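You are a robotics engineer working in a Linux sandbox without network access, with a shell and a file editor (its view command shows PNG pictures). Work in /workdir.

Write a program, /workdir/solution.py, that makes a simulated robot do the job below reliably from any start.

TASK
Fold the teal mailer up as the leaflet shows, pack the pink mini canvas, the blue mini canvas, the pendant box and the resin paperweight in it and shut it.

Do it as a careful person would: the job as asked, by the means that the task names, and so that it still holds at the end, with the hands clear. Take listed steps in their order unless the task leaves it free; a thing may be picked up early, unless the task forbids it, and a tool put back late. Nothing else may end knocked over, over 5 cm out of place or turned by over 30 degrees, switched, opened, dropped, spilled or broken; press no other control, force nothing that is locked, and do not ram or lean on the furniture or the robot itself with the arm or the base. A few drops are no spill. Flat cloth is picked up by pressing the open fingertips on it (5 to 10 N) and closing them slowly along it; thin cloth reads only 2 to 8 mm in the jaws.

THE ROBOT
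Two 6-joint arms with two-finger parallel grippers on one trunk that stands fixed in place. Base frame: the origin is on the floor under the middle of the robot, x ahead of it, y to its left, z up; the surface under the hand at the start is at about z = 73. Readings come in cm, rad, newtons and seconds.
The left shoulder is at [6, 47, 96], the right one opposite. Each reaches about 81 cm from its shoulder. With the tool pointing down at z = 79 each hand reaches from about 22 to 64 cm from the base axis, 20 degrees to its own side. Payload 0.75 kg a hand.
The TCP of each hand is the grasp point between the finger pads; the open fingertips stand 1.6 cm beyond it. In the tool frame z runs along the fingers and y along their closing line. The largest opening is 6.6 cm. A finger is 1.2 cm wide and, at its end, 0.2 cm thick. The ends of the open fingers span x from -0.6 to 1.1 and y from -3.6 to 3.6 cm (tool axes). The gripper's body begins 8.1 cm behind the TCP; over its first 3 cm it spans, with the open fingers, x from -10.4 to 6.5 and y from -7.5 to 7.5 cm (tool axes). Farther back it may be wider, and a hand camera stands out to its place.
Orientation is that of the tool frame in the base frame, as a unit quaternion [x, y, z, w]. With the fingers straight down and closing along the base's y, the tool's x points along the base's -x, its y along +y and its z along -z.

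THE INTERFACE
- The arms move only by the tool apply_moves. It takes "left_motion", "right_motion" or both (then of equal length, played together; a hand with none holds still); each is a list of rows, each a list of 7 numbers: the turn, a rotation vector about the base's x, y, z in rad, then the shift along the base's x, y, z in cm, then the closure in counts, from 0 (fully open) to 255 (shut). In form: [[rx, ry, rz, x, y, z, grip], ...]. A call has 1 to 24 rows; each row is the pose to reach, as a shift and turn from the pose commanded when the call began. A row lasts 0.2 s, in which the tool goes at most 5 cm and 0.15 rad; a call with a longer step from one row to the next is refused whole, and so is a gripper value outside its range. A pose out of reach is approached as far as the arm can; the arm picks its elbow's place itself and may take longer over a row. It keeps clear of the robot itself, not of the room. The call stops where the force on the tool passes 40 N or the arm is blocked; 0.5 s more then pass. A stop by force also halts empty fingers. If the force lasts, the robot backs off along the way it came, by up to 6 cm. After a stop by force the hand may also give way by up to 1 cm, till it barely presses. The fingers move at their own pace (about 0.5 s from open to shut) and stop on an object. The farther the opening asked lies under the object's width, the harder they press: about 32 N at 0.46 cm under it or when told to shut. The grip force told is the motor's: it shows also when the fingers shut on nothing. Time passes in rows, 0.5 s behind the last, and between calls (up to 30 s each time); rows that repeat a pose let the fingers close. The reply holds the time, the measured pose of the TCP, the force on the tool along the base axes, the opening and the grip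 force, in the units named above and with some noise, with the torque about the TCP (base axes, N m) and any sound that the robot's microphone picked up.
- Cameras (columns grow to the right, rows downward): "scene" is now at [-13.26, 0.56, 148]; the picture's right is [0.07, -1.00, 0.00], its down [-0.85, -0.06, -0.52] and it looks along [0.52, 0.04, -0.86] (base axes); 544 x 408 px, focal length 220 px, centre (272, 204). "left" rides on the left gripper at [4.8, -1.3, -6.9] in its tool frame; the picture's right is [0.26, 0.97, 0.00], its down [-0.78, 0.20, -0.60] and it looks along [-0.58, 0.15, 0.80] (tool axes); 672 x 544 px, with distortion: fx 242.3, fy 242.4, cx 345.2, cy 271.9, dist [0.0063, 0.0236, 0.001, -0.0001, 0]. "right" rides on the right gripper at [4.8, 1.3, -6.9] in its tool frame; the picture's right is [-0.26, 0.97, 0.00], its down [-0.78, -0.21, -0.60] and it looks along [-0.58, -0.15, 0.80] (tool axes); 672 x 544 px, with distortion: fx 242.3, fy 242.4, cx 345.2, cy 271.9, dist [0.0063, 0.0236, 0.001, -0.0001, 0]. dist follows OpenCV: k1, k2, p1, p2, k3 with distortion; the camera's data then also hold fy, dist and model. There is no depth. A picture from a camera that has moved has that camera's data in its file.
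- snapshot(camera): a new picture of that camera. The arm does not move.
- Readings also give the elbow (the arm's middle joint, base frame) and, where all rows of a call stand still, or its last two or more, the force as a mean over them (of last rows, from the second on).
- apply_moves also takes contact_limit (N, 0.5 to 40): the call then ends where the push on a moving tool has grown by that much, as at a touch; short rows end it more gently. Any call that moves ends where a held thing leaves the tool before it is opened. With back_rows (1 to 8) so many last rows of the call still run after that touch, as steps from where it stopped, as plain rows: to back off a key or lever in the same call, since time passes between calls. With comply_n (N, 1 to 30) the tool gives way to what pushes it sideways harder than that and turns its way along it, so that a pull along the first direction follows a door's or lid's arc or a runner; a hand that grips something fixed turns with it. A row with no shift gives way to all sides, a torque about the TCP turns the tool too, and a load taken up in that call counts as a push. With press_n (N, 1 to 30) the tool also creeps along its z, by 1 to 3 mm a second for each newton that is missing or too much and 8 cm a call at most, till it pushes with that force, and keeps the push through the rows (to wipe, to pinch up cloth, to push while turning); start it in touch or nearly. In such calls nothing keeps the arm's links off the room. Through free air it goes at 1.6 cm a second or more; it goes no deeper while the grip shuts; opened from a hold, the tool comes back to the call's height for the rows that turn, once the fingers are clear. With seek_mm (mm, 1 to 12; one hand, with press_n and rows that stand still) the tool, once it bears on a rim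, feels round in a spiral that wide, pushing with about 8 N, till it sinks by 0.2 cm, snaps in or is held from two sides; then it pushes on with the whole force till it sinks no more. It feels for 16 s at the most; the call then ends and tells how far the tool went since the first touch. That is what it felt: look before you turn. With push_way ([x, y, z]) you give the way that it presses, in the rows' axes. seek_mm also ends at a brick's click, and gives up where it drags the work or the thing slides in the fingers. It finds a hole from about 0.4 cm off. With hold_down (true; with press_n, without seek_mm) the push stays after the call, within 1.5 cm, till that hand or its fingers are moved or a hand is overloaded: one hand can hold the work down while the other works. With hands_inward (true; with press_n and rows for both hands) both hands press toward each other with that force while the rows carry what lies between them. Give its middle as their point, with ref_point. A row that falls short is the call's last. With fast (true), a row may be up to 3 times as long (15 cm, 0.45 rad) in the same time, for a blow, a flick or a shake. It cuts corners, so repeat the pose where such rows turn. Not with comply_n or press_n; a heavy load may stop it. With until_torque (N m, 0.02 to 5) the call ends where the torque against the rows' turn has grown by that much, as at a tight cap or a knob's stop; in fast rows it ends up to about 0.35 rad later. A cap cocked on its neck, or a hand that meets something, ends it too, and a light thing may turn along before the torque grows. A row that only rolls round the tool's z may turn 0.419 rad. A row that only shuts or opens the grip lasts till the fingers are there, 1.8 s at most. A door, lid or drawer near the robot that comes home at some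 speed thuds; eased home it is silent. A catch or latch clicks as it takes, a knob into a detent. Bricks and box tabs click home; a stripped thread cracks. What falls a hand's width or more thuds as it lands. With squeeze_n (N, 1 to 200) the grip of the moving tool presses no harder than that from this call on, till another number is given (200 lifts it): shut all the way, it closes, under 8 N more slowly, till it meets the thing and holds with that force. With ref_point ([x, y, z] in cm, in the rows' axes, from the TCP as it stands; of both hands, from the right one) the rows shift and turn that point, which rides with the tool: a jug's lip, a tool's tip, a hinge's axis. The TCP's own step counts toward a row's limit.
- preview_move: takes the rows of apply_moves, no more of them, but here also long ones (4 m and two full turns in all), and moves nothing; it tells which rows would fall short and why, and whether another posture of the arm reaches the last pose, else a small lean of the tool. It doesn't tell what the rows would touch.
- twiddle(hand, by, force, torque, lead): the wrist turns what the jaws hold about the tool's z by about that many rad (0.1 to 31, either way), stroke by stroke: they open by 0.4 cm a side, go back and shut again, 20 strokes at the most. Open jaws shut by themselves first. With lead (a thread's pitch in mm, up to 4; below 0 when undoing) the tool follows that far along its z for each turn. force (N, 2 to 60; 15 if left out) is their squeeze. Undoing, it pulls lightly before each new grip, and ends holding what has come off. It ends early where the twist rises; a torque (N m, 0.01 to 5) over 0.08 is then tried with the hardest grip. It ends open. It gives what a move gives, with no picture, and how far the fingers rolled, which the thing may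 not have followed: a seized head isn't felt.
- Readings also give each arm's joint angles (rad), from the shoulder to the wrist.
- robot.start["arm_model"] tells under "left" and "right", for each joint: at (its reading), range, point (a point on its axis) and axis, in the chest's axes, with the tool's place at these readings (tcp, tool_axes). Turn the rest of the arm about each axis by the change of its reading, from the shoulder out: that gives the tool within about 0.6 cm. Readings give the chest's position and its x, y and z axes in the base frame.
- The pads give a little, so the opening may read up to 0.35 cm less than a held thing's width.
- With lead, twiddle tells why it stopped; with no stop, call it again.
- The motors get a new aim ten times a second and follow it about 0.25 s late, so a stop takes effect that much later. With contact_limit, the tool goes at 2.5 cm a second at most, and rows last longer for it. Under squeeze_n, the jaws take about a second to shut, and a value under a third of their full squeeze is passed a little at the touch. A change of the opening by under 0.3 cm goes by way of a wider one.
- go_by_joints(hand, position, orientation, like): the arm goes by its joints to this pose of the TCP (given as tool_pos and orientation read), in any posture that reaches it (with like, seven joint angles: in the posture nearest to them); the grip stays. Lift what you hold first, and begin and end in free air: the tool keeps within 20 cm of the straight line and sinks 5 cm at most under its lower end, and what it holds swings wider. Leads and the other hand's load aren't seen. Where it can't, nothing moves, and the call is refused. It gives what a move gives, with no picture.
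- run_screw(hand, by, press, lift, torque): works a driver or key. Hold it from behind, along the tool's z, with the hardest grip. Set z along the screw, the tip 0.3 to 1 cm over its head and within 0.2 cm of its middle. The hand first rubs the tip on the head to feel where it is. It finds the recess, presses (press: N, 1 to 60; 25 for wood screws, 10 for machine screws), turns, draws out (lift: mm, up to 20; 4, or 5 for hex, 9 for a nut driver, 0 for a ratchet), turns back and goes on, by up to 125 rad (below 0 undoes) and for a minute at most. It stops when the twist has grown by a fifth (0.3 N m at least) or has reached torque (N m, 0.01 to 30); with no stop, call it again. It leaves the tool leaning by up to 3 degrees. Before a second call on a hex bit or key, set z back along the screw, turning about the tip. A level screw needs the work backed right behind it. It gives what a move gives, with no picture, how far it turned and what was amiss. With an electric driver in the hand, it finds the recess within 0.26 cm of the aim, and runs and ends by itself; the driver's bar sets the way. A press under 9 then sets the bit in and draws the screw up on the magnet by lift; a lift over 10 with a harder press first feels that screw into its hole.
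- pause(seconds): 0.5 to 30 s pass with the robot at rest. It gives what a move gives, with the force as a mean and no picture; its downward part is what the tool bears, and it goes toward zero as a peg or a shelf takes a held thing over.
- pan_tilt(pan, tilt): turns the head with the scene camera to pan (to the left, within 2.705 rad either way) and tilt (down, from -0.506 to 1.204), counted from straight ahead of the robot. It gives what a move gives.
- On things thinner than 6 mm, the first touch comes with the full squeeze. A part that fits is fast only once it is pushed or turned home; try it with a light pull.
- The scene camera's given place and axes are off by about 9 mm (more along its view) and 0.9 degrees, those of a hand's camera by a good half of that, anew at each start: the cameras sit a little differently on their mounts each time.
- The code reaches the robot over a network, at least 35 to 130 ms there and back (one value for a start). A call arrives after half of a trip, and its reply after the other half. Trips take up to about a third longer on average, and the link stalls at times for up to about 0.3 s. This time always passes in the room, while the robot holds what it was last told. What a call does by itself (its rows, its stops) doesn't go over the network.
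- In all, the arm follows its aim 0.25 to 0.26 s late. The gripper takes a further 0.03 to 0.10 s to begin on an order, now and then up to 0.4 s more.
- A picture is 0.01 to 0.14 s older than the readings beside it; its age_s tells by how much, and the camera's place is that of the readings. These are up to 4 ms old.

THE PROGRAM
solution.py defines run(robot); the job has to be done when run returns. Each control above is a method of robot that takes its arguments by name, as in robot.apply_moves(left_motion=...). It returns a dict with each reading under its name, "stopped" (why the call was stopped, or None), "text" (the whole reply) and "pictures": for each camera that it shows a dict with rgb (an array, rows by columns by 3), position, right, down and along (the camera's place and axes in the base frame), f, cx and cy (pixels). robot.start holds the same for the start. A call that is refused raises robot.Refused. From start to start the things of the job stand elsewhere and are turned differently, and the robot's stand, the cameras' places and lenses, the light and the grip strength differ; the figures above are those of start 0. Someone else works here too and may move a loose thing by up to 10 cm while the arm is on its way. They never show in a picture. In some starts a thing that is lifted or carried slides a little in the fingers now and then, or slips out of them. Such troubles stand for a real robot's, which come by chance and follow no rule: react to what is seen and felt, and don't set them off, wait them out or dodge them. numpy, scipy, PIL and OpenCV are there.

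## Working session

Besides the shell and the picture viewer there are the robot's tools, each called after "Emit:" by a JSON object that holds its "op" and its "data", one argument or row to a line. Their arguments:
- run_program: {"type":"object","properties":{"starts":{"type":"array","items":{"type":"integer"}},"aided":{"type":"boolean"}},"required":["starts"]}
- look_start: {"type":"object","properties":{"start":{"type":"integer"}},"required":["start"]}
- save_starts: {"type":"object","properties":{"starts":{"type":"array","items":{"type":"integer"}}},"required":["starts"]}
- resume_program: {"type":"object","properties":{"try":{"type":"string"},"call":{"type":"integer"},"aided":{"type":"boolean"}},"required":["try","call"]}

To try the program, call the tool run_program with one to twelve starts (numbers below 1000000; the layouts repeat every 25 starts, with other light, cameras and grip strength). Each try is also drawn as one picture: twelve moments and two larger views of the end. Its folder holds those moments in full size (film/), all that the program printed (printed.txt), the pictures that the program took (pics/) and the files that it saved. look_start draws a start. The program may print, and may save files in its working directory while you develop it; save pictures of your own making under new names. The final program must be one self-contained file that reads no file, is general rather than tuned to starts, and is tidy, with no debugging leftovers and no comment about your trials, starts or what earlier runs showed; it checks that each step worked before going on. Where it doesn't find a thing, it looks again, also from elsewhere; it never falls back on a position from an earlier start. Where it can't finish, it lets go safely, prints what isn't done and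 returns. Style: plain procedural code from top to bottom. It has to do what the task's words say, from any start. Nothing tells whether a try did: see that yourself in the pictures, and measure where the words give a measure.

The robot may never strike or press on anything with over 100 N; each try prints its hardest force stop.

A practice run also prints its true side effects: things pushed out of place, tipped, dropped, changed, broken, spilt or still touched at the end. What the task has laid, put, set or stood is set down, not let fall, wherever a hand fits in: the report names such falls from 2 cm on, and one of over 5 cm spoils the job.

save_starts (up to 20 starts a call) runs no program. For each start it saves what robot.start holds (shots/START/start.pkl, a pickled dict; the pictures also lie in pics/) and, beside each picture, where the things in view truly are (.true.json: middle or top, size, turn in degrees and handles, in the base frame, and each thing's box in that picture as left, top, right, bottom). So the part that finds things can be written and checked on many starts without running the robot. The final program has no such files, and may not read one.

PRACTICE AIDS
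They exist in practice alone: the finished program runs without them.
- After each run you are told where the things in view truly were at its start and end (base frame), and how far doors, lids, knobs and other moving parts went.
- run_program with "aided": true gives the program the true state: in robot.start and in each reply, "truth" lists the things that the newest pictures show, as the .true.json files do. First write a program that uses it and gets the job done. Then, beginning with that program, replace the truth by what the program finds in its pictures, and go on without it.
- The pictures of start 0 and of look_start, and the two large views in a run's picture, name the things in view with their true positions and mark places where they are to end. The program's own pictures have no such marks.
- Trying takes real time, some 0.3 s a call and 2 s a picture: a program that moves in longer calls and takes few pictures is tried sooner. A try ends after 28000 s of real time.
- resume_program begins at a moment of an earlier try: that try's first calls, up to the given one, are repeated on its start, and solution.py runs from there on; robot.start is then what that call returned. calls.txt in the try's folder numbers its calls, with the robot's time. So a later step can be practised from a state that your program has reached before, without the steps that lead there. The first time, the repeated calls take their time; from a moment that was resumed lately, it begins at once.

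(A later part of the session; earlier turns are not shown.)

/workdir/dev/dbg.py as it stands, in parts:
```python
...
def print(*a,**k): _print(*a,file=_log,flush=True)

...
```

Emit:
{"op": "run_program", "data": {
  "starts": [212,213,214,215,216,217,218,219,220,221,222,223]
}}

```text
start 212: the program ran to its end; ended at 1178 s after 576 calls; force stops 1, the hardest at 40 N; side effects: none; picture: runs/093_start212/film.png
truly, at the start (base frame, cm): teal mailer middle [50.0, 30.6, 73.1], turned 2.0 degrees; pink mini canvas middle [47.3, -5.0, 74.9], turned -96.0 degrees; teal mailer inside top [50.0, 31.0, 73.3], turned 2.0 degrees; blue mini canvas middle [46.3, -13.1, 74.9], turned -103.0 degrees; pendant box middle [58.1, -6.9, 75.0], turned -106.0 degrees; resin paperweight middle [57.2, -15.1, 75.0], turned -100.0 degrees; teal mailer left outer wall middle [37.2, 30.3, 73.1], turned to -0.0 degrees (shut 90.0, open 0.0); teal mailer left wall top middle [34.0, 30.2, 73.1], turned to 0.0 degrees (shut 90.0, open 0.0); teal mailer left front ear middle [38.1, 21.6, 73.1], turned to -0.0 degrees (shut 90.0, open 0.0); teal mailer left inner wall middle [30.8, 30.1, 73.1], turned to 0.0 degrees (shut 90.0, open 0.0); teal mailer left back ear middle [37.7, 38.9, 73.1], turned to 0.0 degrees (shut 90.0, open 0.0); teal mailer front wall middle [50.2, 21.8, 73.1], turned to 0.0 degrees (shut 90.0, open 0.0); teal mailer back wall middle [49.7, 39.4, 73.1], turned to -0.0 degrees (shut 90.0, open 0.0); teal mailer left lid wing middle [38.7, 47.9, 73.1], turned to 0.0 degrees (shut 90.0, open 0.0); teal mailer lid middle [49.5, 48.0, 73.1], turned to -0.0 degrees (shut 90.0, open 0.0); teal mailer right front ear middle [62.3, 22.3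, 73.1], turned to -0.0 degrees (shut 90.0, open 0.0)
truly, at the end (base frame, cm): teal mailer middle [44.4, 34.7, 73.1], turned -30.0 degrees; teal mailer left wall top middle [36.2, 39.5, 79.0], turned to 80.3 degrees (shut 90.0, open 0.0); teal mailer left outer wall middle [35.9, 39.7, 76.1], turned to 89.6 degrees (shut 90.0, open 0.0); teal mailer left inner wall middle [36.5, 39.3, 76.2], turned to 98.9 degrees (shut 90.0, open 0.0); purple poured coaster middle [51.5, -45.5, 73.4], turned -86.0 degrees; teal mailer left front ear middle [34.5, 36.6, 76.0], turned to 89.5 degrees (shut 90.0, open 0.0); teal mailer back wall middle [47.3, 39.8, 76.1], turned to 91.3 degrees (shut 90.0, open 0.0); teal mailer lid middle [44.4, 34.7, 78.7], turned to 91.0 degrees (shut 90.0, open 0.0); teal mailer tuck flap middle [41.5, 29.9, 75.9], turned to 88.6 degrees (shut 90.0, open 0.0); teal mailer front wall middle [41.4, 29.6, 76.0], turned to 88.5 degrees (shut 90.0, open 0.0)
truly, parts that move: teal mailer left outer wall turns from 90 (shut) to 0 (open) degrees: -0 at the start, -0 to 90.4 on the way, 89.6 at the end; teal mailer left wall top turns from 90 (shut) to 0 (open) degrees: 0 at the start, -0.1 to 98 on the way, 80.3 at the end; teal mailer left front ear turns from 90 (shut) to 0 (open) degrees: -0 at the start, -13 to 131.4 on the way, 89.5 at the end; teal mailer left inner wall turns from 90 (shut) to 0 (open) degrees: 0 at the start, 0 to 110.4 on the way, 98.9 at the end; teal mailer left back ear turns from 90 (shut) to 0 (open) degrees: 0 at the start, -3.9 to 134.4 on the way, 89.5 at the end; teal mailer front wall turns from 90 (shut) to 0 (open) degrees: 0 at the start, 0 to 142.5 on the way, 88.5 at the end; teal mailer back wall turns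 from 90 (shut) to 0 (open) degrees: -0 at the start, -0.2 to 142.2 on the way, 91.3 at the end; teal mailer left lid wing turns from 90 (shut) to 0 (open) degrees: 0 at the start, -0.9 to 144.5 on the way, 89 at the end
The mailer is folded, packed and shut.

start 213: the program ran to its end; ended at 1313 s after 681 calls; force stops 0; side effects: none; picture: runs/093_start213/film.png
truly, at the start (base frame, cm): teal mailer middle [39.2, 25.2, 73.1], turned -83.0 degrees; pink mini canvas middle [58.2, -30.1, 74.9], turned 59.0 degrees; teal mailer inside top [39.6, 25.2, 73.3], turned -83.0 degrees; blue mini canvas middle [62.5, -23.1, 74.9], turned 52.0 degrees; pendant box middle [49.2, -23.7, 75.0], turned 49.0 degrees; resin paperweight middle [53.6, -16.7, 75.0], turned 55.0 degrees; teal mailer right front ear middle [32.0, 12.2, 73.1], turned to -0.0 degrees (shut 90.0, open 0.0); teal mailer right outer wall middle [40.7, 12.5, 73.1], turned to -0.0 degrees (shut 90.0, open 0.0); teal mailer right wall top middle [41.0, 9.3, 73.1], turned to 0.0 degrees (shut 90.0, open 0.0); teal mailer right inner wall middle [41.4, 6.1, 73.1], turned to 0.0 degrees (shut 90.0, open 0.0); teal mailer front wall middle [30.5, 24.2, 73.1], turned to 0.0 degrees (shut 90.0, open 0.0); teal mailer right back ear middle [49.2, 14.1, 73.1], turned to 0.0 degrees (shut 90.0, open 0.0); teal mailer back wall middle [48.0, 26.2, 73.1], turned to -0.0 degrees (shut 90.0, open 0.0); teal mailer right lid wing middle [57.9, 16.4, 73.1], turned to 0.0 degrees (shut 90.0, open 0.0); teal mailer left front ear middle [29.2, 36.2, 73.1], turned to -0.0 degrees (shut 90.0, open 0.0); teal mailer left outer wall middle [37.7, 37.8, 73.1], turned to -0.0 degrees (shut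 90.0, open 0.0)
truly, at the end (base frame, cm): teal mailer middle [46.2, 34.9, 73.1], turned -36.0 degrees; teal mailer left wall top middle [38.5, 40.5, 79.0], turned to 80.5 degrees (shut 90.0, open 0.0); teal mailer left outer wall middle [38.3, 40.7, 76.1], turned to 89.6 degrees (shut 90.0, open 0.0); teal mailer left inner wall middle [38.8, 40.3, 76.2], turned to 98.7 degrees (shut 90.0, open 0.0); teal mailer left front ear middle [36.5, 37.8, 76.0], turned to 89.5 degrees (shut 90.0, open 0.0); purple poured coaster middle [51.5, -55.5, 73.4], turned -86.0 degrees; teal mailer lid middle [46.2, 34.9, 78.7], turned to 91.0 degrees (shut 90.0, open 0.0); teal mailer back wall middle [49.7, 39.6, 76.1], turned to 91.3 degrees (shut 90.0, open 0.0); teal mailer tuck flap middle [42.9, 30.4, 75.9], turned to 88.6 degrees (shut 90.0, open 0.0); teal mailer front wall middle [42.7, 30.1, 76.0], turned to 88.7 degrees (shut 90.0, open 0.0)
truly, parts that move: teal mailer right front ear turns from 90 (shut) to 0 (open) degrees: -0 at the start, -21.8 to 135.7 on the way, 89.5 at the end; teal mailer right outer wall turns from 90 (shut) to 0 (open) degrees: -0 at the start, -0.4 to 90.5 on the way, 89.5 at the end; teal mailer right wall top turns from 90 (shut) to 0 (open) degrees: 0 at the start, -0.2 to 98.1 on the way, 84.9 at the end; teal mailer right inner wall turns from 90 (shut) to 0 (open) degrees: 0 at the start, -0.1 to 110.1 on the way, 94.4 at the end; teal mailer front wall turns from 90 (shut) to 0 (open) degrees: 0 at the start, 0 to 145.7 on the way, 88.7 at the end; teal mailer right back ear turns from 90 (shut) to 0 (open) degrees: 0 at the start, -16.5 to 135.7 on the way, 89.5 at the end; teal mailer back wall turns from 90 (shut) to 0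 (open) degrees: -0 at the start, -0.8 to 142.4 on the way, 91.3 at the end; teal mailer right lid wing turns from 90 (shut) to 0 (open) degrees: 0 at the start, -1.2 to 142.8 on the way, 89 at the end
The mailer is folded, packed and shut.

start 214: the program ran to its end; ended at 1163 s after 588 calls; force stops 0; side effects: none; picture: runs/093_start214/film.png
truly, at the start (base frame, cm): teal mailer middle [38.6, 31.0, 73.1], turned -27.0 degrees; pink mini canvas middle [28.1, -7.0, 74.9], turned -15.0 degrees; teal mailer inside top [38.8, 31.3, 73.3], turned -27.0 degrees; blue mini canvas middle [36.0, -9.1, 74.9], turned -22.0 degrees; pendant box middle [31.6, 3.4, 75.0], turned -25.0 degrees; resin paperweight middle [39.5, 1.3, 75.0], turned -19.0 degrees; order board middle [33.8, -2.6, 73.5], turned -19.0 degrees; teal mailer right front ear middle [45.4, 17.7, 73.1], turned to -0.0 degrees (shut 90.0, open 0.0); teal mailer back wall middle [42.6, 38.8, 73.1], turned to -0.0 degrees (shut 90.0, open 0.0); teal mailer front wall middle [34.6, 23.2, 73.1], turned to 0.0 degrees (shut 90.0, open 0.0); teal mailer lid middle [46.6, 46.5, 73.1], turned to -0.0 degrees (shut 90.0, open 0.0); teal mailer right back ear middle [53.3, 33.2, 73.1], turned to 0.0 degrees (shut 90.0, open 0.0); teal mailer left back ear middle [31.8, 44.2, 73.1], turned to 0.0 degrees (shut 90.0, open 0.0); teal mailer right outer wall middle [50.0, 25.2, 73.1], turned to -0.0 degrees (shut 90.0, open 0.0); teal mailer right lid wing middle [56.3, 41.7, 73.1], turned to 0.0 degrees (shut 90.0, open 0.0); teal mailer left outer wall middle [27.3, 36.8, 73.1], turned to -0.0 degrees (shut 90.0, open 0.0)
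truly, at the end (base frame, cm): teal mailer middle [43.5, 35.0, 73.1], turned -28.0 degrees; teal mailer left wall top middle [35.0, 39.5, 79.0], turned to 80.0 degrees (shut 90.0, open 0.0); teal mailer left outer wall middle [34.7, 39.6, 76.1], turned to 89.6 degrees (shut 90.0, open 0.0); teal mailer left inner wall middle [35.4, 39.3, 76.2], turned to 99.2 degrees (shut 90.0, open 0.0); purple poured coaster middle [46.5, -50.5, 73.4], turned -86.0 degrees; teal mailer left front ear middle [33.5, 36.5, 76.0], turned to 89.5 degrees (shut 90.0, open 0.0); teal mailer back wall middle [46.2, 40.2, 76.1], turned to 91.3 degrees (shut 90.0, open 0.0); teal mailer lid middle [43.5, 35.0, 78.7], turned to 91.0 degrees (shut 90.0, open 0.0); teal mailer tuck flap middle [40.8, 30.0, 75.9], turned to 88.6 degrees (shut 90.0, open 0.0); teal mailer front wall middle [40.7, 29.8, 76.0], turned to 89.0 degrees (shut 90.0, open 0.0); teal mailer right wall top middle [51.9, 30.6, 79.0], turned to 84.0 degrees (shut 90.0, open 0.0)
truly, parts that move: teal mailer right front ear turns from 90 (shut) to 0 (open) degrees: -0 at the start, -10.7 to 127.7 on the way, 89.5 at the end; teal mailer back wall turns from 90 (shut) to 0 (open) degrees: -0 at the start, -0.2 to 138.9 on the way, 91.3 at the end; teal mailer front wall turns from 90 (shut) to 0 (open) degrees: 0 at the start, 0 to 141.4 on the way, 89 at the end; teal mailer lid turns from 90 (shut) to 0 (open) degrees: -0 at the start, -10.4 to 91 on the way, 91 at the end; teal mailer right back ear turns from 90 (shut) to 0 (open) degrees: 0 at the start, -12.8 to 135.5 on the way, 89.5 at the end; teal mailer left back ear turns from 90 (shut) to 0 (open) degrees: 0 at the start, -4.2 to 129 on the way, 89.5 at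 the end; teal mailer right outer wall turns from 90 (shut) to 0 (open) degrees: -0 at the start, -0.4 to 90.5 on the way, 89.5 at the end; teal mailer right lid wing turns from 90 (shut) to 0 (open) degrees: 0 at the start, -2 to 144.7 on the way, 89 at the end
The mailer is folded, packed and shut.

start 215: the program ran to its end; ended at 1153 s after 566 calls; force stops 1, the hardest at 40 N; side effects: none; picture: runs/093_start215/film.png
truly, at the start (base frame, cm): teal mailer middle [35.4, 25.6, 73.1], turned -113.0 degrees; pink mini canvas middle [39.6, -15.1, 74.9], turned 38.0 degrees; teal mailer inside top [35.7, 25.5, 73.3], turned -113.0 degrees; blue mini canvas middle [46.0, -10.0, 74.9], turned 31.0 degrees; pendant box middle [33.3, -6.0, 75.0], turned 28.0 degrees; resin paperweight middle [39.8, -1.0, 75.0], turned 34.0 degrees; teal mailer back wall middle [43.5, 22.1, 73.1], turned to -0.0 degrees (shut 90.0, open 0.0); order board middle [39.5, -7.9, 73.5], turned 34.0 degrees; teal mailer front wall middle [27.3, 29.1, 73.1], turned to 0.0 degrees (shut 90.0, open 0.0); teal mailer right outer wall middle [30.3, 13.9, 73.1], turned to -0.0 degrees (shut 90.0, open 0.0); teal mailer right back ear middle [38.5, 11.1, 73.1], turned to 0.0 degrees (shut 90.0, open 0.0); teal mailer left outer wall middle [40.4, 37.3, 73.1], turned to -0.0 degrees (shut 90.0, open 0.0); teal mailer left back ear middle [48.1, 33.3, 73.1], turned to 0.0 degrees (shut 90.0, open 0.0); teal mailer lid middle [51.4, 18.7, 73.1], turned to -0.0 degrees (shut 90.0, open 0.0); teal mailer right wall top middle [29.0, 10.9, 73.1], turned to 0.0 degrees (shut 90.0, open 0.0); teal mailer right front ear middle [22.6, 18.0, 73.1], turned to -0.0 degrees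 (shut 90.0, open 0.0)
truly, at the end (base frame, cm): teal mailer middle [42.8, 35.2, 73.1], turned -27.0 degrees; teal mailer left wall top middle [34.3, 39.5, 79.0], turned to 81.7 degrees (shut 90.0, open 0.0); teal mailer left outer wall middle [34.0, 39.7, 76.1], turned to 89.6 degrees (shut 90.0, open 0.0); teal mailer left inner wall middle [34.7, 39.3, 76.2], turned to 97.5 degrees (shut 90.0, open 0.0); purple poured coaster middle [46.5, -45.5, 73.4], turned -86.0 degrees; teal mailer left front ear middle [32.8, 36.5, 76.0], turned to 89.5 degrees (shut 90.0, open 0.0); teal mailer back wall middle [45.5, 40.4, 76.1], turned to 91.3 degrees (shut 90.0, open 0.0); teal mailer lid middle [42.8, 35.2, 78.7], turned to 91.0 degrees (shut 90.0, open 0.0); teal mailer tuck flap middle [40.2, 30.2, 75.9], turned to 88.6 degrees (shut 90.0, open 0.0); teal mailer front wall middle [40.1, 29.9, 76.0], turned to 89.0 degrees (shut 90.0, open 0.0); teal mailer right wall top middle [51.3, 30.9, 78.9], turned to 92.9 degrees (shut 90.0, open 0.0)
truly, parts that move: teal mailer back wall turns from 90 (shut) to 0 (open) degrees: -0 at the start, -0.2 to 139.7 on the way, 91.3 at the end; teal mailer front wall turns from 90 (shut) to 0 (open) degrees: 0 at the start, 0 to 142.7 on the way, 89 at the end; teal mailer right outer wall turns from 90 (shut) to 0 (open) degrees: -0 at the start, -0 to 90.5 on the way, 89.5 at the end; teal mailer right back ear turns from 90 (shut) to 0 (open) degrees: 0 at the start, -11.9 to 138 on the way, 89.5 at the end; teal mailer left outer wall turns from 90 (shut) to 0 (open) degrees: -0 at the start, -0 to 90.4 on the way, 89.6 at the end; teal mailer left back ear turns from 90 (shut) to 0 (open) degrees: 0 at the start, -5.1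 to 131.7 on the way, 89.5 at the end; teal mailer lid turns from 90 (shut) to 0 (open) degrees: -0 at the start, -9.6 to 91 on the way, 91 at the end; teal mailer right wall top turns from 90 (shut) to 0 (open) degrees: 0 at the start, -0.2 to 97.8 on the way, 92.9 at the end
The mailer is folded, packed and shut.

start 216: the program ran to its end; ended at 1410 s after 743 calls; force stops 5, the hardest at 40 N; side effects: none; picture: runs/093_start216/film.png
truly, at the start (base frame, cm): teal mailer middle [30.8, 34.1, 73.1], turned -142.0 degrees; pink mini canvas middle [44.8, 2.5, 74.9], turned -91.0 degrees; teal mailer inside top [31.1, 33.8, 73.3], turned -142.0 degrees; blue mini canvas middle [44.6, -5.7, 74.9], turned -98.0 degrees; pendant box middle [55.7, 1.6, 75.0], turned -101.0 degrees; resin paperweight middle [55.6, -6.6, 75.0], turned -95.0 degrees; order board middle [50.4, -1.9, 73.5], turned -95.0 degrees; teal mailer right lid wing middle [33.0, 13.6, 73.1], turned to 0.0 degrees (shut 90.0, open 0.0); teal mailer left back ear middle [45.7, 34.7, 73.1], turned to 0.0 degrees (shut 90.0, open 0.0); teal mailer left outer wall middle [40.9, 42.0, 73.1], turned to -0.0 degrees (shut 90.0, open 0.0); teal mailer tuck flap middle [46.6, 13.8, 73.1], turned to -0.0 degrees (shut 90.0, open 0.0); teal mailer left wall top middle [43.4, 43.9, 73.1], turned to 0.0 degrees (shut 90.0, open 0.0); teal mailer back wall middle [36.2, 27.2, 73.1], turned to -0.0 degrees (shut 90.0, open 0.0); teal mailer left inner wall middle [46.0, 45.9, 73.1], turned to 0.0 degrees (shut 90.0, open 0.0); teal mailer left front ear middle [35.1, 48.4, 73.1], turned to -0.0 degrees (shut 90.0, open 0.0); teal mailer left lid wing middle [50.1, 26.9, 73.1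], turned to 0.0 degrees (shut 90.0, open 0.0)
truly, at the end (base frame, cm): teal mailer middle [43.0, 34.9, 73.1], turned -29.0 degrees; teal mailer left wall top middle [34.7, 39.5, 79.0], turned to 80.7 degrees (shut 90.0, open 0.0); purple poured coaster middle [41.5, -45.5, 73.4], turned -86.0 degrees; teal mailer left outer wall middle [34.4, 39.7, 76.1], turned to 89.6 degrees (shut 90.0, open 0.0); teal mailer left inner wall middle [35.0, 39.3, 76.2], turned to 98.5 degrees (shut 90.0, open 0.0); teal mailer left front ear middle [33.0, 36.5, 76.0], turned to 89.5 degrees (shut 90.0, open 0.0); teal mailer back wall middle [45.8, 40.0, 76.1], turned to 91.3 degrees (shut 90.0, open 0.0); teal mailer lid middle [43.0, 34.9, 78.7], turned to 91.0 degrees (shut 90.0, open 0.0); yellow poured coaster middle [57.5, -46.5, 73.4], turned -97.0 degrees; teal mailer tuck flap middle [40.3, 30.0, 75.9], turned to 88.6 degrees (shut 90.0, open 0.0); teal mailer front wall middle [40.1, 29.6, 76.0], turned to 87.4 degrees (shut 90.0, open 0.0); teal mailer right wall top middle [51.3, 30.3, 78.9], turned to 92.6 degrees (shut 90.0, open 0.0)
truly, parts that move: teal mailer right lid wing turns from 90 (shut) to 0 (open) degrees: 0 at the start, -3.2 to 144.7 on the way, 88.9 at the end; teal mailer left back ear turns from 90 (shut) to 0 (open) degrees: 0 at the start, -3.5 to 133.8 on the way, 89.5 at the end; teal mailer left outer wall turns from 90 (shut) to 0 (open) degrees: -0 at the start, -0 to 90.4 on the way, 89.6 at the end; teal mailer tuck flap turns from 90 (shut) to 0 (open) degrees: -0 at the start, -13.9 to 136.8 on the way, 88.6 at the end; teal mailer left wall top turns from 90 (shut) to 0 (open) degrees: 0 at the start, -0.1 to 97.2 on the way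, 80.7 at the end; teal mailer back wall turns from 90 (shut) to 0 (open) degrees: -0 at the start, -0.1 to 140.9 on the way, 91.3 at the end; teal mailer left inner wall turns from 90 (shut) to 0 (open) degrees: 0 at the start, -0.1 to 110.1 on the way, 98.5 at the end; teal mailer left front ear turns from 90 (shut) to 0 (open) degrees: -0 at the start, -13.4 to 133.7 on the way, 89.5 at the end
The mailer is folded, packed and shut.

start 217: the program ran to its end; ended at 1261 s after 633 calls; force stops 2, the hardest at 40 N; side effects: none; picture: runs/093_start217/film.png
truly, at the start (base frame, cm): teal mailer middle [39.9, 16.3, 73.1], turned -72.0 degrees; pink mini canvas middle [52.8, -14.9, 74.9], turned -162.0 degrees; teal mailer inside top [40.3, 16.4, 73.3], turned -72.0 degrees; blue mini canvas middle [45.0, -17.4, 74.9], turned -169.0 degrees; pendant box middle [55.5, -25.5, 75.0], turned -172.0 degrees; resin paperweight middle [47.7, -28.0, 75.0], turned -166.0 degrees; order board middle [50.4, -21.7, 73.5], turned -166.0 degrees; teal mailer front wall middle [31.6, 13.6, 73.1], turned to 0.0 degrees (shut 90.0, open 0.0); teal mailer right front ear middle [35.3, 2.1, 73.1], turned to -0.0 degrees (shut 90.0, open 0.0); purple poured coaster middle [51.5, -55.5, 73.4], turned -86.0 degrees; teal mailer right inner wall middle [45.7, -2.0, 73.1], turned to 0.0 degrees (shut 90.0, open 0.0); teal mailer right outer wall middle [43.8, 4.1, 73.1], turned to -0.0 degrees (shut 90.0, open 0.0); teal mailer left front ear middle [28.0, 25.2, 73.1], turned to -0.0 degrees (shut 90.0, open 0.0); teal mailer right wall top middle [44.8, 1.0, 73.1], turned to 0.0 degrees (shut 90.0, open 0.0); teal mailer left outer wall middle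 [36.1, 28.4, 73.1], turned to -0.0 degrees (shut 90.0, open 0.0); teal mailer back wall middle [48.3, 18.9, 73.1], turned to -0.0 degrees (shut 90.0, open 0.0)
truly, at the end (base frame, cm): teal mailer middle [44.7, 34.7, 73.1], turned -31.0 degrees; teal mailer left wall top middle [36.5, 39.6, 79.0], turned to 82.4 degrees (shut 90.0, open 0.0); teal mailer left outer wall middle [36.2, 39.8, 76.1], turned to 89.6 degrees (shut 90.0, open 0.0); teal mailer left inner wall middle [36.8, 39.4, 76.2], turned to 96.8 degrees (shut 90.0, open 0.0); teal mailer left front ear middle [34.7, 36.6, 76.1], turned to 89.5 degrees (shut 90.0, open 0.0); purple poured coaster middle [51.5, -55.5, 73.4], turned -86.0 degrees; teal mailer back wall middle [47.7, 39.7, 76.1], turned to 91.3 degrees (shut 90.0, open 0.0); teal mailer lid middle [44.7, 34.7, 78.7], turned to 91.0 degrees (shut 90.0, open 0.0); order board middle [50.4, -21.7, 73.5], turned -166.0 degrees; teal mailer tuck flap middle [41.8, 29.8, 75.9], turned to 88.5 degrees (shut 90.0, open 0.0); teal mailer front wall middle [41.6, 29.5, 76.0], turned to 86.7 degrees (shut 90.0, open 0.0)
truly, parts that move: teal mailer front wall turns from 90 (shut) to 0 (open) degrees: 0 at the start, 0 to 142.5 on the way, 86.7 at the end; teal mailer right front ear turns from 90 (shut) to 0 (open) degrees: -0 at the start, -13.1 to 133.5 on the way, 89.5 at the end; teal mailer right inner wall turns from 90 (shut) to 0 (open) degrees: 0 at the start, -0.1 to 108 on the way, 88.6 at the end; teal mailer right outer wall turns from 90 (shut) to 0 (open) degrees: -0 at the start, -0.1 to 90.5 on the way, 89.5 at the end; teal mailer left front ear turns from 90 (shut) to 0 (open) degrees: -0 at the start, -13.1 to 129.3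 on the way, 89.5 at the end; teal mailer right wall top turns from 90 (shut) to 0 (open) degrees: 0 at the start, 0 to 97.6 on the way, 90.7 at the end; teal mailer left outer wall turns from 90 (shut) to 0 (open) degrees: -0 at the start, -0 to 90.4 on the way, 89.6 at the end; teal mailer back wall turns from 90 (shut) to 0 (open) degrees: -0 at the start, -0.5 to 143.3 on the way, 91.3 at the end
The mailer is folded, packed and shut.

start 218: the program ran to its end; ended at 1290 s after 635 calls; force stops 1, the hardest at 40 N; side effects: none; picture: runs/093_start218/film.png
truly, at the start (base frame, cm): teal mailer middle [46.7, 24.7, 73.1], turned 126.0 degrees; pink mini canvas middle [42.5, -24.9, 74.9], turned 29.0 degrees; teal mailer inside top [46.4, 24.5, 73.3], turned 126.0 degrees; blue mini canvas middle [49.7, -20.9, 74.9], turned 22.0 degrees; pendant box middle [37.9, -14.9, 75.0], turned 19.0 degrees; resin paperweight middle [45.1, -11.0, 75.0], turned 25.0 degrees; teal mailer back wall middle [39.6, 19.4, 73.1], turned to -0.0 degrees (shut 90.0, open 0.0); teal mailer lid middle [32.7, 14.3, 73.1], turned to -0.0 degrees (shut 90.0, open 0.0); teal mailer left lid wing middle [39.0, 5.5, 73.1], turned to 0.0 degrees (shut 90.0, open 0.0); teal mailer left back ear middle [46.9, 9.8, 73.1], turned to 0.0 degrees (shut 90.0, open 0.0); teal mailer tuck flap middle [26.0, 9.4, 73.1], turned to -0.0 degrees (shut 90.0, open 0.0); teal mailer left outer wall middle [54.3, 14.4, 73.1], turned to -0.0 degrees (shut 90.0, open 0.0); teal mailer right lid wing middle [26.1, 23.0, 73.1], turned to 0.0 degrees (shut 90.0, open 0.0); teal mailer left wall top middle [56.2, 11.8, 73.1], turned to 0.0 degrees (shut 90.0, open 0.0);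 teal mailer right back ear middle [32.5, 29.3, 73.1], turned to 0.0 degrees (shut 90.0, open 0.0); teal mailer left inner wall middle [58.1, 9.3, 73.1], turned to 0.0 degrees (shut 90.0, open 0.0)
truly, at the end (base frame, cm): teal mailer middle [45.6, 33.8, 73.1], turned -36.0 degrees; teal mailer left wall top middle [37.9, 39.4, 79.0], turned to 80.5 degrees (shut 90.0, open 0.0); teal mailer left outer wall middle [37.6, 39.5, 76.1], turned to 89.6 degrees (shut 90.0, open 0.0); teal mailer left inner wall middle [38.2, 39.1, 76.2], turned to 98.7 degrees (shut 90.0, open 0.0); purple poured coaster middle [51.5, -45.5, 73.4], turned -86.0 degrees; teal mailer left front ear middle [35.8, 36.5, 76.1], turned to 89.5 degrees (shut 90.0, open 0.0); teal mailer lid middle [45.6, 33.8, 78.7], turned to 91.0 degrees (shut 90.0, open 0.0); teal mailer back wall middle [49.0, 38.6, 76.1], turned to 91.3 degrees (shut 90.0, open 0.0); order board middle [43.6, -17.7, 73.5], turned 25.0 degrees
truly, parts that move: teal mailer back wall turns from 90 (shut) to 0 (open) degrees: -0 at the start, -0.5 to 141.3 on the way, 91.3 at the end; teal mailer lid turns from 90 (shut) to 0 (open) degrees: -0 at the start, -16 to 91 on the way, 91 at the end; teal mailer left lid wing turns from 90 (shut) to 0 (open) degrees: 0 at the start, -0.8 to 145.3 on the way, 89 at the end; teal mailer left back ear turns from 90 (shut) to 0 (open) degrees: 0 at the start, -1.5 to 140.7 on the way, 89.5 at the end; teal mailer tuck flap turns from 90 (shut) to 0 (open) degrees: -0 at the start, -6.9 to 117.1 on the way, 88.5 at the end; teal mailer left outer wall turns from 90 (shut) to 0 (open) degrees: -0 at the start, -1 to 90.4 on the way, 89.6 at the end; teal mailer right lid wing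 turns from 90 (shut) to 0 (open) degrees: 0 at the start, -2.8 to 143 on the way, 89 at the end; teal mailer left wall top turns from 90 (shut) to 0 (open) degrees: 0 at the start, -0.1 to 98 on the way, 80.5 at the end
The mailer is folded, packed and shut.

start 219: the program ran to its end; ended at 1299 s after 682 calls; force stops 0; side effects: none; picture: runs/093_start219/film.png
truly, at the start (base frame, cm): teal mailer middle [38.8, 29.2, 73.1], turned -122.0 degrees; pink mini canvas middle [39.0, -9.9, 74.9], turned -58.0 degrees; teal mailer inside top [39.1, 29.0, 73.3], turned -122.0 degrees; blue mini canvas middle [43.3, -16.9, 74.9], turned -65.0 degrees; pendant box middle [48.7, -4.8, 75.0], turned -68.0 degrees; resin paperweight middle [53.0, -11.8, 75.0], turned -62.0 degrees; teal mailer right back ear middle [39.8, 14.3, 73.1], turned to 0.0 degrees (shut 90.0, open 0.0); teal mailer back wall middle [46.3, 24.6, 73.1], turned to -0.0 degrees (shut 90.0, open 0.0); teal mailer right outer wall middle [32.1, 18.4, 73.1], turned to -0.0 degrees (shut 90.0, open 0.0); order board middle [46.1, -10.6, 73.5], turned -62.0 degrees; teal mailer right wall top middle [30.4, 15.6, 73.1], turned to 0.0 degrees (shut 90.0, open 0.0); teal mailer right lid wing middle [48.0, 10.7, 73.1], turned to 0.0 degrees (shut 90.0, open 0.0); teal mailer lid middle [53.6, 20.0, 73.1], turned to -0.0 degrees (shut 90.0, open 0.0); teal mailer right inner wall middle [28.7, 12.9, 73.1], turned to 0.0 degrees (shut 90.0, open 0.0); teal mailer right front ear middle [25.0, 23.5, 73.1], turned to -0.0 degrees (shut 90.0, open 0.0); teal mailer front wall middle [31.3, 33.8, 73.1], turned to 0.0 degrees (shut 90.0, open 0.0)
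truly, at the end (base frame, cm): teal mailer middle [45.1, 36.1, 73.1], turned -34.0 degrees; teal mailer left wall top middle [37.1, 41.4, 79.0], turned to 85.1 degrees (shut 90.0, open 0.0); teal mailer left outer wall middle [36.9, 41.5, 76.1], turned to 89.5 degrees (shut 90.0, open 0.0); purple poured coaster middle [46.5, -40.5, 73.4], turned -86.0 degrees; teal mailer left inner wall middle [37.5, 41.1, 76.2], turned to 94.1 degrees (shut 90.0, open 0.0); teal mailer left front ear middle [35.2, 38.5, 76.1], turned to 89.5 degrees (shut 90.0, open 0.0); teal mailer lid middle [45.1, 36.1, 78.7], turned to 91.0 degrees (shut 90.0, open 0.0); teal mailer back wall middle [48.3, 40.9, 76.1], turned to 91.3 degrees (shut 90.0, open 0.0); teal mailer tuck flap middle [41.9, 31.4, 75.9], turned to 88.5 degrees (shut 90.0, open 0.0); teal mailer front wall middle [41.7, 31.0, 76.0], turned to 86.0 degrees (shut 90.0, open 0.0)
truly, parts that move: teal mailer right back ear turns from 90 (shut) to 0 (open) degrees: 0 at the start, -16.3 to 141.4 on the way, 89.5 at the end; teal mailer back wall turns from 90 (shut) to 0 (open) degrees: -0 at the start, -0.7 to 143 on the way, 91.3 at the end; teal mailer right outer wall turns from 90 (shut) to 0 (open) degrees: -0 at the start, -0.3 to 90.5 on the way, 89.5 at the end; teal mailer right wall top turns from 90 (shut) to 0 (open) degrees: 0 at the start, -0.1 to 93 on the way, 85.1 at the end; teal mailer right lid wing turns from 90 (shut) to 0 (open) degrees: 0 at the start, -1.6 to 143.1 on the way, 89 at the end; teal mailer lid turns from 90 (shut) to 0 (open) degrees: -0 at the start, -12.3 to 91 on the way, 91 at the end; teal mailer right inner wall turns from 90 (shut) to 0 (open) degrees: 0 at the start,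 0 to 107.9 on the way, 94.2 at the end; teal mailer right front ear turns from 90 (shut) to 0 (open) degrees: -0 at the start, -8 to 135 on the way, 89.5 at the end
The mailer is folded, packed and shut.

start 220: the program ran to its end; ended at 1231 s after 611 calls; force stops 0; side effects: none; picture: runs/093_start220/film.png
truly, at the start (base frame, cm): teal mailer middle [26.7, 26.3, 73.1], turned -113.0 degrees; pink mini canvas middle [50.8, -12.8, 74.9], turned 160.0 degrees; teal mailer inside top [27.0, 26.1, 73.3], turned -113.0 degrees; blue mini canvas middle [43.1, -9.9, 74.9], turned 153.0 degrees; pendant box middle [46.3, -22.8, 75.0], turned 150.0 degrees; resin paperweight middle [38.6, -20.0, 75.0], turned 156.0 degrees; teal mailer lid middle [42.7, 19.4, 73.1], turned to -0.0 degrees (shut 90.0, open 0.0); teal mailer right lid wing middle [38.5, 9.4, 73.1], turned to 0.0 degrees (shut 90.0, open 0.0); teal mailer back wall middle [34.7, 22.8, 73.1], turned to -0.0 degrees (shut 90.0, open 0.0); teal mailer right back ear middle [29.8, 11.7, 73.1], turned to 0.0 degrees (shut 90.0, open 0.0); teal mailer tuck flap middle [50.3, 16.1, 73.1], turned to -0.0 degrees (shut 90.0, open 0.0); teal mailer left lid wing middle [47.1, 29.3, 73.1], turned to 0.0 degrees (shut 90.0, open 0.0); teal mailer right outer wall middle [21.6, 14.6, 73.1], turned to -0.0 degrees (shut 90.0, open 0.0); teal mailer left back ear middle [39.4, 34.0, 73.1], turned to 0.0 degrees (shut 90.0, open 0.0); teal mailer right inner wall middle [19.0, 8.7, 73.1], turned to 0.0 degrees (shut 90.0, open 0.0); order board middle [44.7, -16.6, 73.5], turned 156.0 degrees
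truly, at the end (base frame, cm): teal mailer middle [41.4, 34.8, 73.1], turned -25.0 degrees; purple poured coaster middle [41.5, -45.5, 73.4], turned -86.0 degrees; teal mailer left wall top middle [32.7, 38.7, 79.0], turned to 80.1 degrees (shut 90.0, open 0.0); teal mailer left outer wall middle [32.4, 38.9, 76.1], turned to 89.6 degrees (shut 90.0, open 0.0); teal mailer left inner wall middle [33.0, 38.6, 76.2], turned to 99.1 degrees (shut 90.0, open 0.0); teal mailer lid middle [41.4, 34.8, 78.7], turned to 91.0 degrees (shut 90.0, open 0.0); teal mailer left front ear middle [31.3, 35.6, 76.0], turned to 89.5 degrees (shut 90.0, open 0.0); yellow poured coaster middle [57.5, -46.5, 73.4], turned -97.0 degrees; teal mailer tuck flap middle [39.0, 29.6, 75.9], turned to 88.5 degrees (shut 90.0, open 0.0); teal mailer front wall middle [38.8, 29.3, 76.0], turned to 87.2 degrees (shut 90.0, open 0.0); teal mailer right wall top middle [50.0, 30.8, 79.0], turned to 79.3 degrees (shut 90.0, open 0.0); order board middle [44.8, -16.6, 73.5], turned 156.0 degrees
truly, parts that move: teal mailer lid turns from 90 (shut) to 0 (open) degrees: -0 at the start, -12.9 to 91 on the way, 91 at the end; teal mailer right lid wing turns from 90 (shut) to 0 (open) degrees: 0 at the start, -1.2 to 145.2 on the way, 89 at the end; teal mailer back wall turns from 90 (shut) to 0 (open) degrees: -0 at the start, -0 to 139.5 on the way, 91.3 at the end; teal mailer right back ear turns from 90 (shut) to 0 (open) degrees: 0 at the start, -12.1 to 137.5 on the way, 89.5 at the end; teal mailer tuck flap turns from 90 (shut) to 0 (open) degrees: -0 at the start, -9.9 to 132.6 on the way, 88.5 at the end; teal mailer left lid wing turns from 90 (shut) to 0 (open) degrees: 0 at the start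, -3.7 to 144.3 on the way, 89 at the end; teal mailer right outer wall turns from 90 (shut) to 0 (open) degrees: -0 at the start, -0 to 90.5 on the way, 89.6 at the end; teal mailer left back ear turns from 90 (shut) to 0 (open) degrees: 0 at the start, -2.4 to 131.6 on the way, 89.5 at the end
The mailer is folded, packed and shut.

start 221: the program ran to its end; ended at 1241 s after 657 calls; force stops 1, the hardest at 40 N; side effects: none; picture: runs/093_start221/film.png
truly, at the start (base frame, cm): teal mailer middle [37.3, 27.9, 73.1], turned -140.0 degrees; pink mini canvas middle [31.6, -11.1, 74.9], turned -97.0 degrees; teal mailer inside top [37.5, 27.6, 73.3], turned -140.0 degrees; blue mini canvas middle [30.6, -19.2, 74.9], turned -104.0 degrees; pendant box middle [42.4, -13.1, 75.0], turned -107.0 degrees; resin paperweight middle [41.4, -21.3, 75.0], turned -101.0 degrees; order board middle [36.8, -16.1, 73.5], turned -101.0 degrees; teal mailer right back ear middle [33.6, 13.5, 73.1], turned to 0.0 degrees (shut 90.0, open 0.0); teal mailer right outer wall middle [27.5, 19.7, 73.1], turned to -0.0 degrees (shut 90.0, open 0.0); teal mailer right wall top middle [25.0, 17.6, 73.1], turned to 0.0 degrees (shut 90.0, open 0.0); teal mailer right inner wall middle [22.6, 15.6, 73.1], turned to 0.0 degrees (shut 90.0, open 0.0); teal mailer right lid wing middle [40.3, 7.5, 73.1], turned to 0.0 degrees (shut 90.0, open 0.0); teal mailer back wall middle [43.0, 21.2, 73.1], turned to -0.0 degrees (shut 90.0, open 0.0); teal mailer lid middle [48.5, 14.6, 73.1], turned to -0.0 degrees (shut 90.0, open 0.0); teal mailer right front ear middle [22.4, 26.8, 73.1], turned to -0.0 degrees (shut 90.0, open 0.0); teal mailer front wall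 middle [31.6, 34.6, 73.1], turned to 0.0 degrees (shut 90.0, open 0.0)
truly, at the end (base frame, cm): teal mailer middle [43.3, 33.6, 73.1], turned -33.0 degrees; purple poured coaster middle [41.5, -45.5, 73.4], turned -86.0 degrees; teal mailer left wall top middle [35.4, 38.8, 79.0], turned to 81.1 degrees (shut 90.0, open 0.0); teal mailer left outer wall middle [35.1, 39.0, 76.1], turned to 89.6 degrees (shut 90.0, open 0.0); teal mailer left inner wall middle [35.7, 38.6, 76.2], turned to 98.1 degrees (shut 90.0, open 0.0); teal mailer left front ear middle [33.5, 35.9, 76.1], turned to 89.5 degrees (shut 90.0, open 0.0); teal mailer back wall middle [46.5, 38.4, 76.1], turned to 91.3 degrees (shut 90.0, open 0.0); teal mailer lid middle [43.3, 33.6, 78.7], turned to 91.0 degrees (shut 90.0, open 0.0); order board middle [36.8, -16.2, 73.5], turned -101.0 degrees; yellow poured coaster middle [57.5, -46.5, 73.4], turned -97.0 degrees; teal mailer tuck flap middle [40.2, 28.8, 75.9], turned to 88.5 degrees (shut 90.0, open 0.0)
truly, parts that move: teal mailer right back ear turns from 90 (shut) to 0 (open) degrees: 0 at the start, -16.7 to 134.4 on the way, 89.5 at the end; teal mailer right outer wall turns from 90 (shut) to 0 (open) degrees: -0 at the start, -0.4 to 90.5 on the way, 89.5 at the end; teal mailer right wall top turns from 90 (shut) to 0 (open) degrees: 0 at the start, -0.2 to 95.6 on the way, 88.7 at the end; teal mailer right inner wall turns from 90 (shut) to 0 (open) degrees: 0 at the start, -0.1 to 110.3 on the way, 90.6 at the end; teal mailer right lid wing turns from 90 (shut) to 0 (open) degrees: 0 at the start, -3.1 to 144 on the way, 88.9 at the end; teal mailer back wall turns from 90 (shut) to 0 (open) degrees: -0 at the start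, -0.7 to 141.9 on the way, 91.3 at the end; teal mailer lid turns from 90 (shut) to 0 (open) degrees: -0 at the start, -14.6 to 91 on the way, 91 at the end; teal mailer right front ear turns from 90 (shut) to 0 (open) degrees: -0 at the start, -13.5 to 137.7 on the way, 89.5 at the end
The mailer is folded, packed and shut.

start 222: the program ran to its end; ended at 1178 s after 602 calls; force stops 2, the hardest at 40 N; side effects: none; picture: runs/093_start222/film.png
truly, at the start (base frame, cm): teal mailer middle [34.6, 42.4, 73.1], turned -135.0 degrees; pink mini canvas middle [51.6, -6.5, 74.9], turned -175.0 degrees; teal mailer inside top [34.9, 42.1, 73.3], turned -135.0 degrees; blue mini canvas middle [43.4, -7.2, 74.9], turned 178.0 degrees; pendant box middle [51.8, -17.5, 75.0], turned 175.0 degrees; resin paperweight middle [43.6, -18.2, 75.0], turned -179.0 degrees; teal mailer back wall middle [40.8, 36.1, 73.1], turned to -0.0 degrees (shut 90.0, open 0.0); order board middle [47.7, -12.6, 73.5], turned -179.0 degrees; teal mailer lid middle [46.8, 30.0, 73.1], turned to -0.0 degrees (shut 90.0, open 0.0); teal mailer right back ear middle [32.0, 27.7, 73.1], turned to 0.0 degrees (shut 90.0, open 0.0); teal mailer right lid wing middle [39.2, 22.3, 73.1], turned to 0.0 degrees (shut 90.0, open 0.0); teal mailer tuck flap middle [52.6, 24.1, 73.1], turned to -0.0 degrees (shut 90.0, open 0.0); teal mailer right outer wall middle [25.5, 33.5, 73.1], turned to -0.0 degrees (shut 90.0, open 0.0); teal mailer left lid wing middle [54.6, 37.5, 73.1], turned to 0.0 degrees (shut 90.0, open 0.0); teal mailer left back ear middle [49.3, 44.7, 73.1], turned to 0.0 degrees (shut 90.0, open 0.0); teal mailer right wall top middle [23.2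, 31.2, 73.1], turned to 0.0 degrees (shut 90.0, open 0.0)
truly, at the end (base frame, cm): teal mailer middle [44.8, 33.5, 73.1], turned -34.0 degrees; teal mailer left wall top middle [37.0, 38.8, 79.0], turned to 80.8 degrees (shut 90.0, open 0.0); purple poured coaster middle [46.5, -40.5, 73.4], turned -86.0 degrees; teal mailer left outer wall middle [36.7, 39.0, 76.1], turned to 89.6 degrees (shut 90.0, open 0.0); teal mailer left inner wall middle [37.3, 38.6, 76.2], turned to 98.4 degrees (shut 90.0, open 0.0); teal mailer left front ear middle [35.0, 35.9, 76.1], turned to 89.5 degrees (shut 90.0, open 0.0); teal mailer back wall middle [48.1, 38.3, 76.1], turned to 91.3 degrees (shut 90.0, open 0.0); teal mailer lid middle [44.9, 33.5, 78.7], turned to 91.0 degrees (shut 90.0, open 0.0)
truly, parts that move: teal mailer back wall turns from 90 (shut) to 0 (open) degrees: -0 at the start, -0.4 to 141.7 on the way, 91.3 at the end; teal mailer lid turns from 90 (shut) to 0 (open) degrees: -0 at the start, -17.6 to 91 on the way, 91 at the end; teal mailer right back ear turns from 90 (shut) to 0 (open) degrees: 0 at the start, -17.3 to 136 on the way, 89.5 at the end; teal mailer right lid wing turns from 90 (shut) to 0 (open) degrees: 0 at the start, -0.7 to 143.2 on the way, 89 at the end; teal mailer tuck flap turns from 90 (shut) to 0 (open) degrees: -0 at the start, -8.5 to 122.3 on the way, 88.5 at the end; teal mailer right outer wall turns from 90 (shut) to 0 (open) degrees: -0 at the start, -0 to 90.5 on the way, 89.5 at the end; teal mailer left lid wing turns from 90 (shut) to 0 (open) degrees: 0 at the start, -1.2 to 145.3 on the way, 89 at the end; teal mailer left back ear turns from 90 (shut) to 0 (open) degrees: 0 at the start, -2.2 to 132.9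 on the way, 89.5 at the end
The mailer is folded, packed and shut.

start 223: the program ran to its end; ended at 1320 s after 681 calls; force stops 2, the hardest at 40 N; side effects: none; picture: runs/093_start223/film.png
truly, at the start (base frame, cm): teal mailer middle [41.3, 35.7, 73.1], turned -69.0 degrees; pink mini canvas middle [44.0, -10.1, 74.9], turned -61.0 degrees; teal mailer inside top [41.6, 35.9, 73.3], turned -69.0 degrees; blue mini canvas middle [47.9, -17.4, 74.9], turned -68.0 degrees; pendant box middle [54.0, -5.6, 75.0], turned -71.0 degrees; resin paperweight middle [57.9, -12.8, 75.0], turned -65.0 degrees; teal mailer right front ear middle [37.4, 21.3, 73.1], turned to -0.0 degrees (shut 90.0, open 0.0); teal mailer front wall middle [33.1, 32.6, 73.1], turned to 0.0 degrees (shut 90.0, open 0.0); teal mailer right outer wall middle [45.8, 23.8, 73.1], turned to -0.0 degrees (shut 90.0, open 0.0); teal mailer right wall top middle [46.9, 20.8, 73.1], turned to 0.0 degrees (shut 90.0, open 0.0); teal mailer right inner wall middle [48.0, 17.8, 73.1], turned to 0.0 degrees (shut 90.0, open 0.0); teal mailer right back ear middle [53.6, 27.4, 73.1], turned to 0.0 degrees (shut 90.0, open 0.0); teal mailer back wall middle [49.5, 38.8, 73.1], turned to -0.0 degrees (shut 90.0, open 0.0); teal mailer left front ear middle [28.9, 44.0, 73.1], turned to -0.0 degrees (shut 90.0, open 0.0); teal mailer left outer wall middle [36.8, 47.7, 73.1], turned to -0.0 degrees (shut 90.0, open 0.0); teal mailer right lid wing middle [61.5, 31.8, 73.1], turned to 0.0 degrees (shut 90.0, open 0.0)
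truly, at the end (base frame, cm): teal mailer middle [43.1, 34.6, 73.1], turned -27.0 degrees; teal mailer left wall top middle [34.7, 39.0, 78.9], turned to 91.0 degrees (shut 90.0, open 0.0); teal mailer left outer wall middle [34.4, 39.2, 76.1], turned to 89.5 degrees (shut 90.0, open 0.0); teal mailer left lid wing middle [35.4, 38.6, 76.6], turned to 88.9 degrees (shut 90.0, open 0.0); teal mailer left inner wall middle [35.0, 38.8, 76.1], turned to 88.3 degrees (shut 90.0, open 0.0); purple poured coaster middle [51.5, -40.5, 73.4], turned -86.0 degrees; teal mailer left front ear middle [33.1, 35.9, 76.1], turned to 89.5 degrees (shut 90.0, open 0.0); teal mailer back wall middle [45.8, 39.8, 76.1], turned to 91.3 degrees (shut 90.0, open 0.0); teal mailer lid middle [43.2, 34.7, 78.7], turned to 91.0 degrees (shut 90.0, open 0.0); teal mailer tuck flap middle [40.6, 29.6, 75.9], turned to 88.5 degrees (shut 90.0, open 0.0); teal mailer front wall middle [40.4, 29.3, 76.0], turned to 86.7 degrees (shut 90.0, open 0.0)
truly, parts that move: teal mailer right front ear turns from 90 (shut) to 0 (open) degrees: -0 at the start, -10.7 to 129.9 on the way, 89.5 at the end; teal mailer front wall turns from 90 (shut) to 0 (open) degrees: 0 at the start, 0 to 141.4 on the way, 86.7 at the end; teal mailer right outer wall turns from 90 (shut) to 0 (open) degrees: -0 at the start, -0.1 to 90.5 on the way, 89.6 at the end; teal mailer right wall top turns from 90 (shut) to 0 (open) degrees: 0 at the start, 0 to 82 on the way, 79.9 at the end; teal mailer right inner wall turns from 90 (shut) to 0 (open) degrees: 0 at the start, 0 to 111.9 on the way, 99.3 at the end; teal mailer right back ear turns from 90 (shut) to 0 (open) degrees: 0 at the start, -13.2 to 136.1 on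 the way, 89.5 at the end; teal mailer back wall turns from 90 (shut) to 0 (open) degrees: -0 at the start, -0.3 to 138.9 on the way, 91.3 at the end; teal mailer left front ear turns from 90 (shut) to 0 (open) degrees: -0 at the start, -10.7 to 132.6 on the way, 89.5 at the end
The mailer is folded, packed and shut.
```

```bash
cd /workdir; python3 - <<'E'
from PIL import Image, ImageDraw
import glob,os,numpy as np
W=Image.new('RGB',(6*336,4*272))
for i,s in enumerate(range(212,224)):
    r=f'runs/093_start{s}'
    fs=sorted(glob.glob(r+'/pics/*_left.png'),key=lambda f:int(os.path.basename(f).split('_')[0]))
    f=fs[-5]
    im=Image.open(f).convert('RGB').crop((150,0,530,308)).resize((336,272),Image.LANCZOS); im=Image.fromarray(((np.asarray(im)/255.)**0.7*255).astype('uint8')); ImageDraw.Draw(im).text((4,4),f'{s} '+os.path.basename(f),fill=(255,0,0)); W.paste(im,((i%6)*336,(i//6)*544))
    e=Image.open(sorted(glob.glob(r+'/film/*.png'))[-1]).convert('RGB').crop((150,70,450,313)).resize((336,272),Image.LANCZOS); W.paste(e,((i%6)*336,(i//6)*544+272))
    L=[l.split() for l in open(r+'/calls.txt')]
    print(s,'holds',[a[0] for a,b in zip(L[1:],L) if a[3]=='pause' and float(a[1])-float(b[1])>22],'lid presses',sum(a[3]=='pause' and 13<float(a[1])-float(b[1])<16 for a,b in zip(L[1:],L)),'pics after',[os.path.basename(x)[:3] for x in fs[-6:]])
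W.save('/tmp/all.png')
E
cmp solution.py dev/final_C.py && cmp solution.py runs/093_start212/solution.py && echo same; grep -n "#" solution.py | grep -v "# ------" | cut -c1-170; grep -n -E "open\(|import |pickle|truth|print\(" solution.py
```

```text
212 holds ['80', '138', '182', '196', '324', '361'] lid presses 1 pics after ['588', '590', '600', '602', '605', '616']
213 holds ['138', '213', '258', '283', '413', '455'] lid presses 1 pics after ['694', '696', '707', '709', '712', '723']
214 holds ['95', '173', '228', '242', '386', '423'] lid presses 1 pics after ['596', '598', '608', '610', '613', '623']
215 holds ['92', '170', '201', '216', '338', '378'] lid presses 1 pics after ['576', '578', '590', '592', '595', '606']
216 holds ['174', '253', '299', '314', '445', '483', '547'] lid presses 1 pics after ['756', '758', '770', '772', '775', '785']
217 holds ['121', '183', '229', '255', '380', '417'] lid presses 1 pics after ['644', '646', '657', '659', '662', '673']
218 holds ['110', '175', '235', '261', '410', '452'] lid presses 1 pics after ['645', '647', '658', '660', '663', '674']
219 holds ['155', '214', '261', '288', '433', '474'] lid presses 1 pics after ['691', '693', '705', '707', '710', '722']
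220 holds ['110', '172', '217', '232', '363', '401'] lid presses 1 pics after ['619', '621', '632', '634', '637', '649']
221 holds ['109', '168', '226', '252', '395', '437'] lid presses 1 pics after ['666', '668', '679', '681', '684', '694']
222 holds ['95', '158', '215', '228', '358', '397'] lid presses 1 pics after ['609', '611', '622', '624', '627', '638']
223 holds ['121', '213', '265', '280', '419', '456'] lid presses 1 pics after ['696', '698', '708', '710', '713', '723']
same
13:S = {}  # What is known just now: the last readings, the hands' aims and corrections, the mailer's pose and its crease angles.
64:# Mailer frame: origin under the middle of the floor panel, x along the long side, y toward the lid.
364:# Two straight edges of a shut finger in the tool frame (a point at the tip, and the slopes dx/dz and dy/dz) and the tip's own edge.
637:# Points on the outside of a hand, in the tool frame: its fingers, their rail, the camera, the box behind and the wrist.
912:# A hinge is a point on a crease and the way the flat flap points from it, in the mailer frame.
1395:# name -> width, length, height
1479:# name -> where its top is to be in the mailer frame: the canvases side by side, the small things on them
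7:import cv2
8:import numpy as np
9:from scipy.spatial.transform import Rotation as Rot
1906:        print('A move was refused:', refusal)
1908:    print('Not done: ' + ', '.join(step[0] for step in steps) if steps else 'The mailer is folded, packed and shut.')
```

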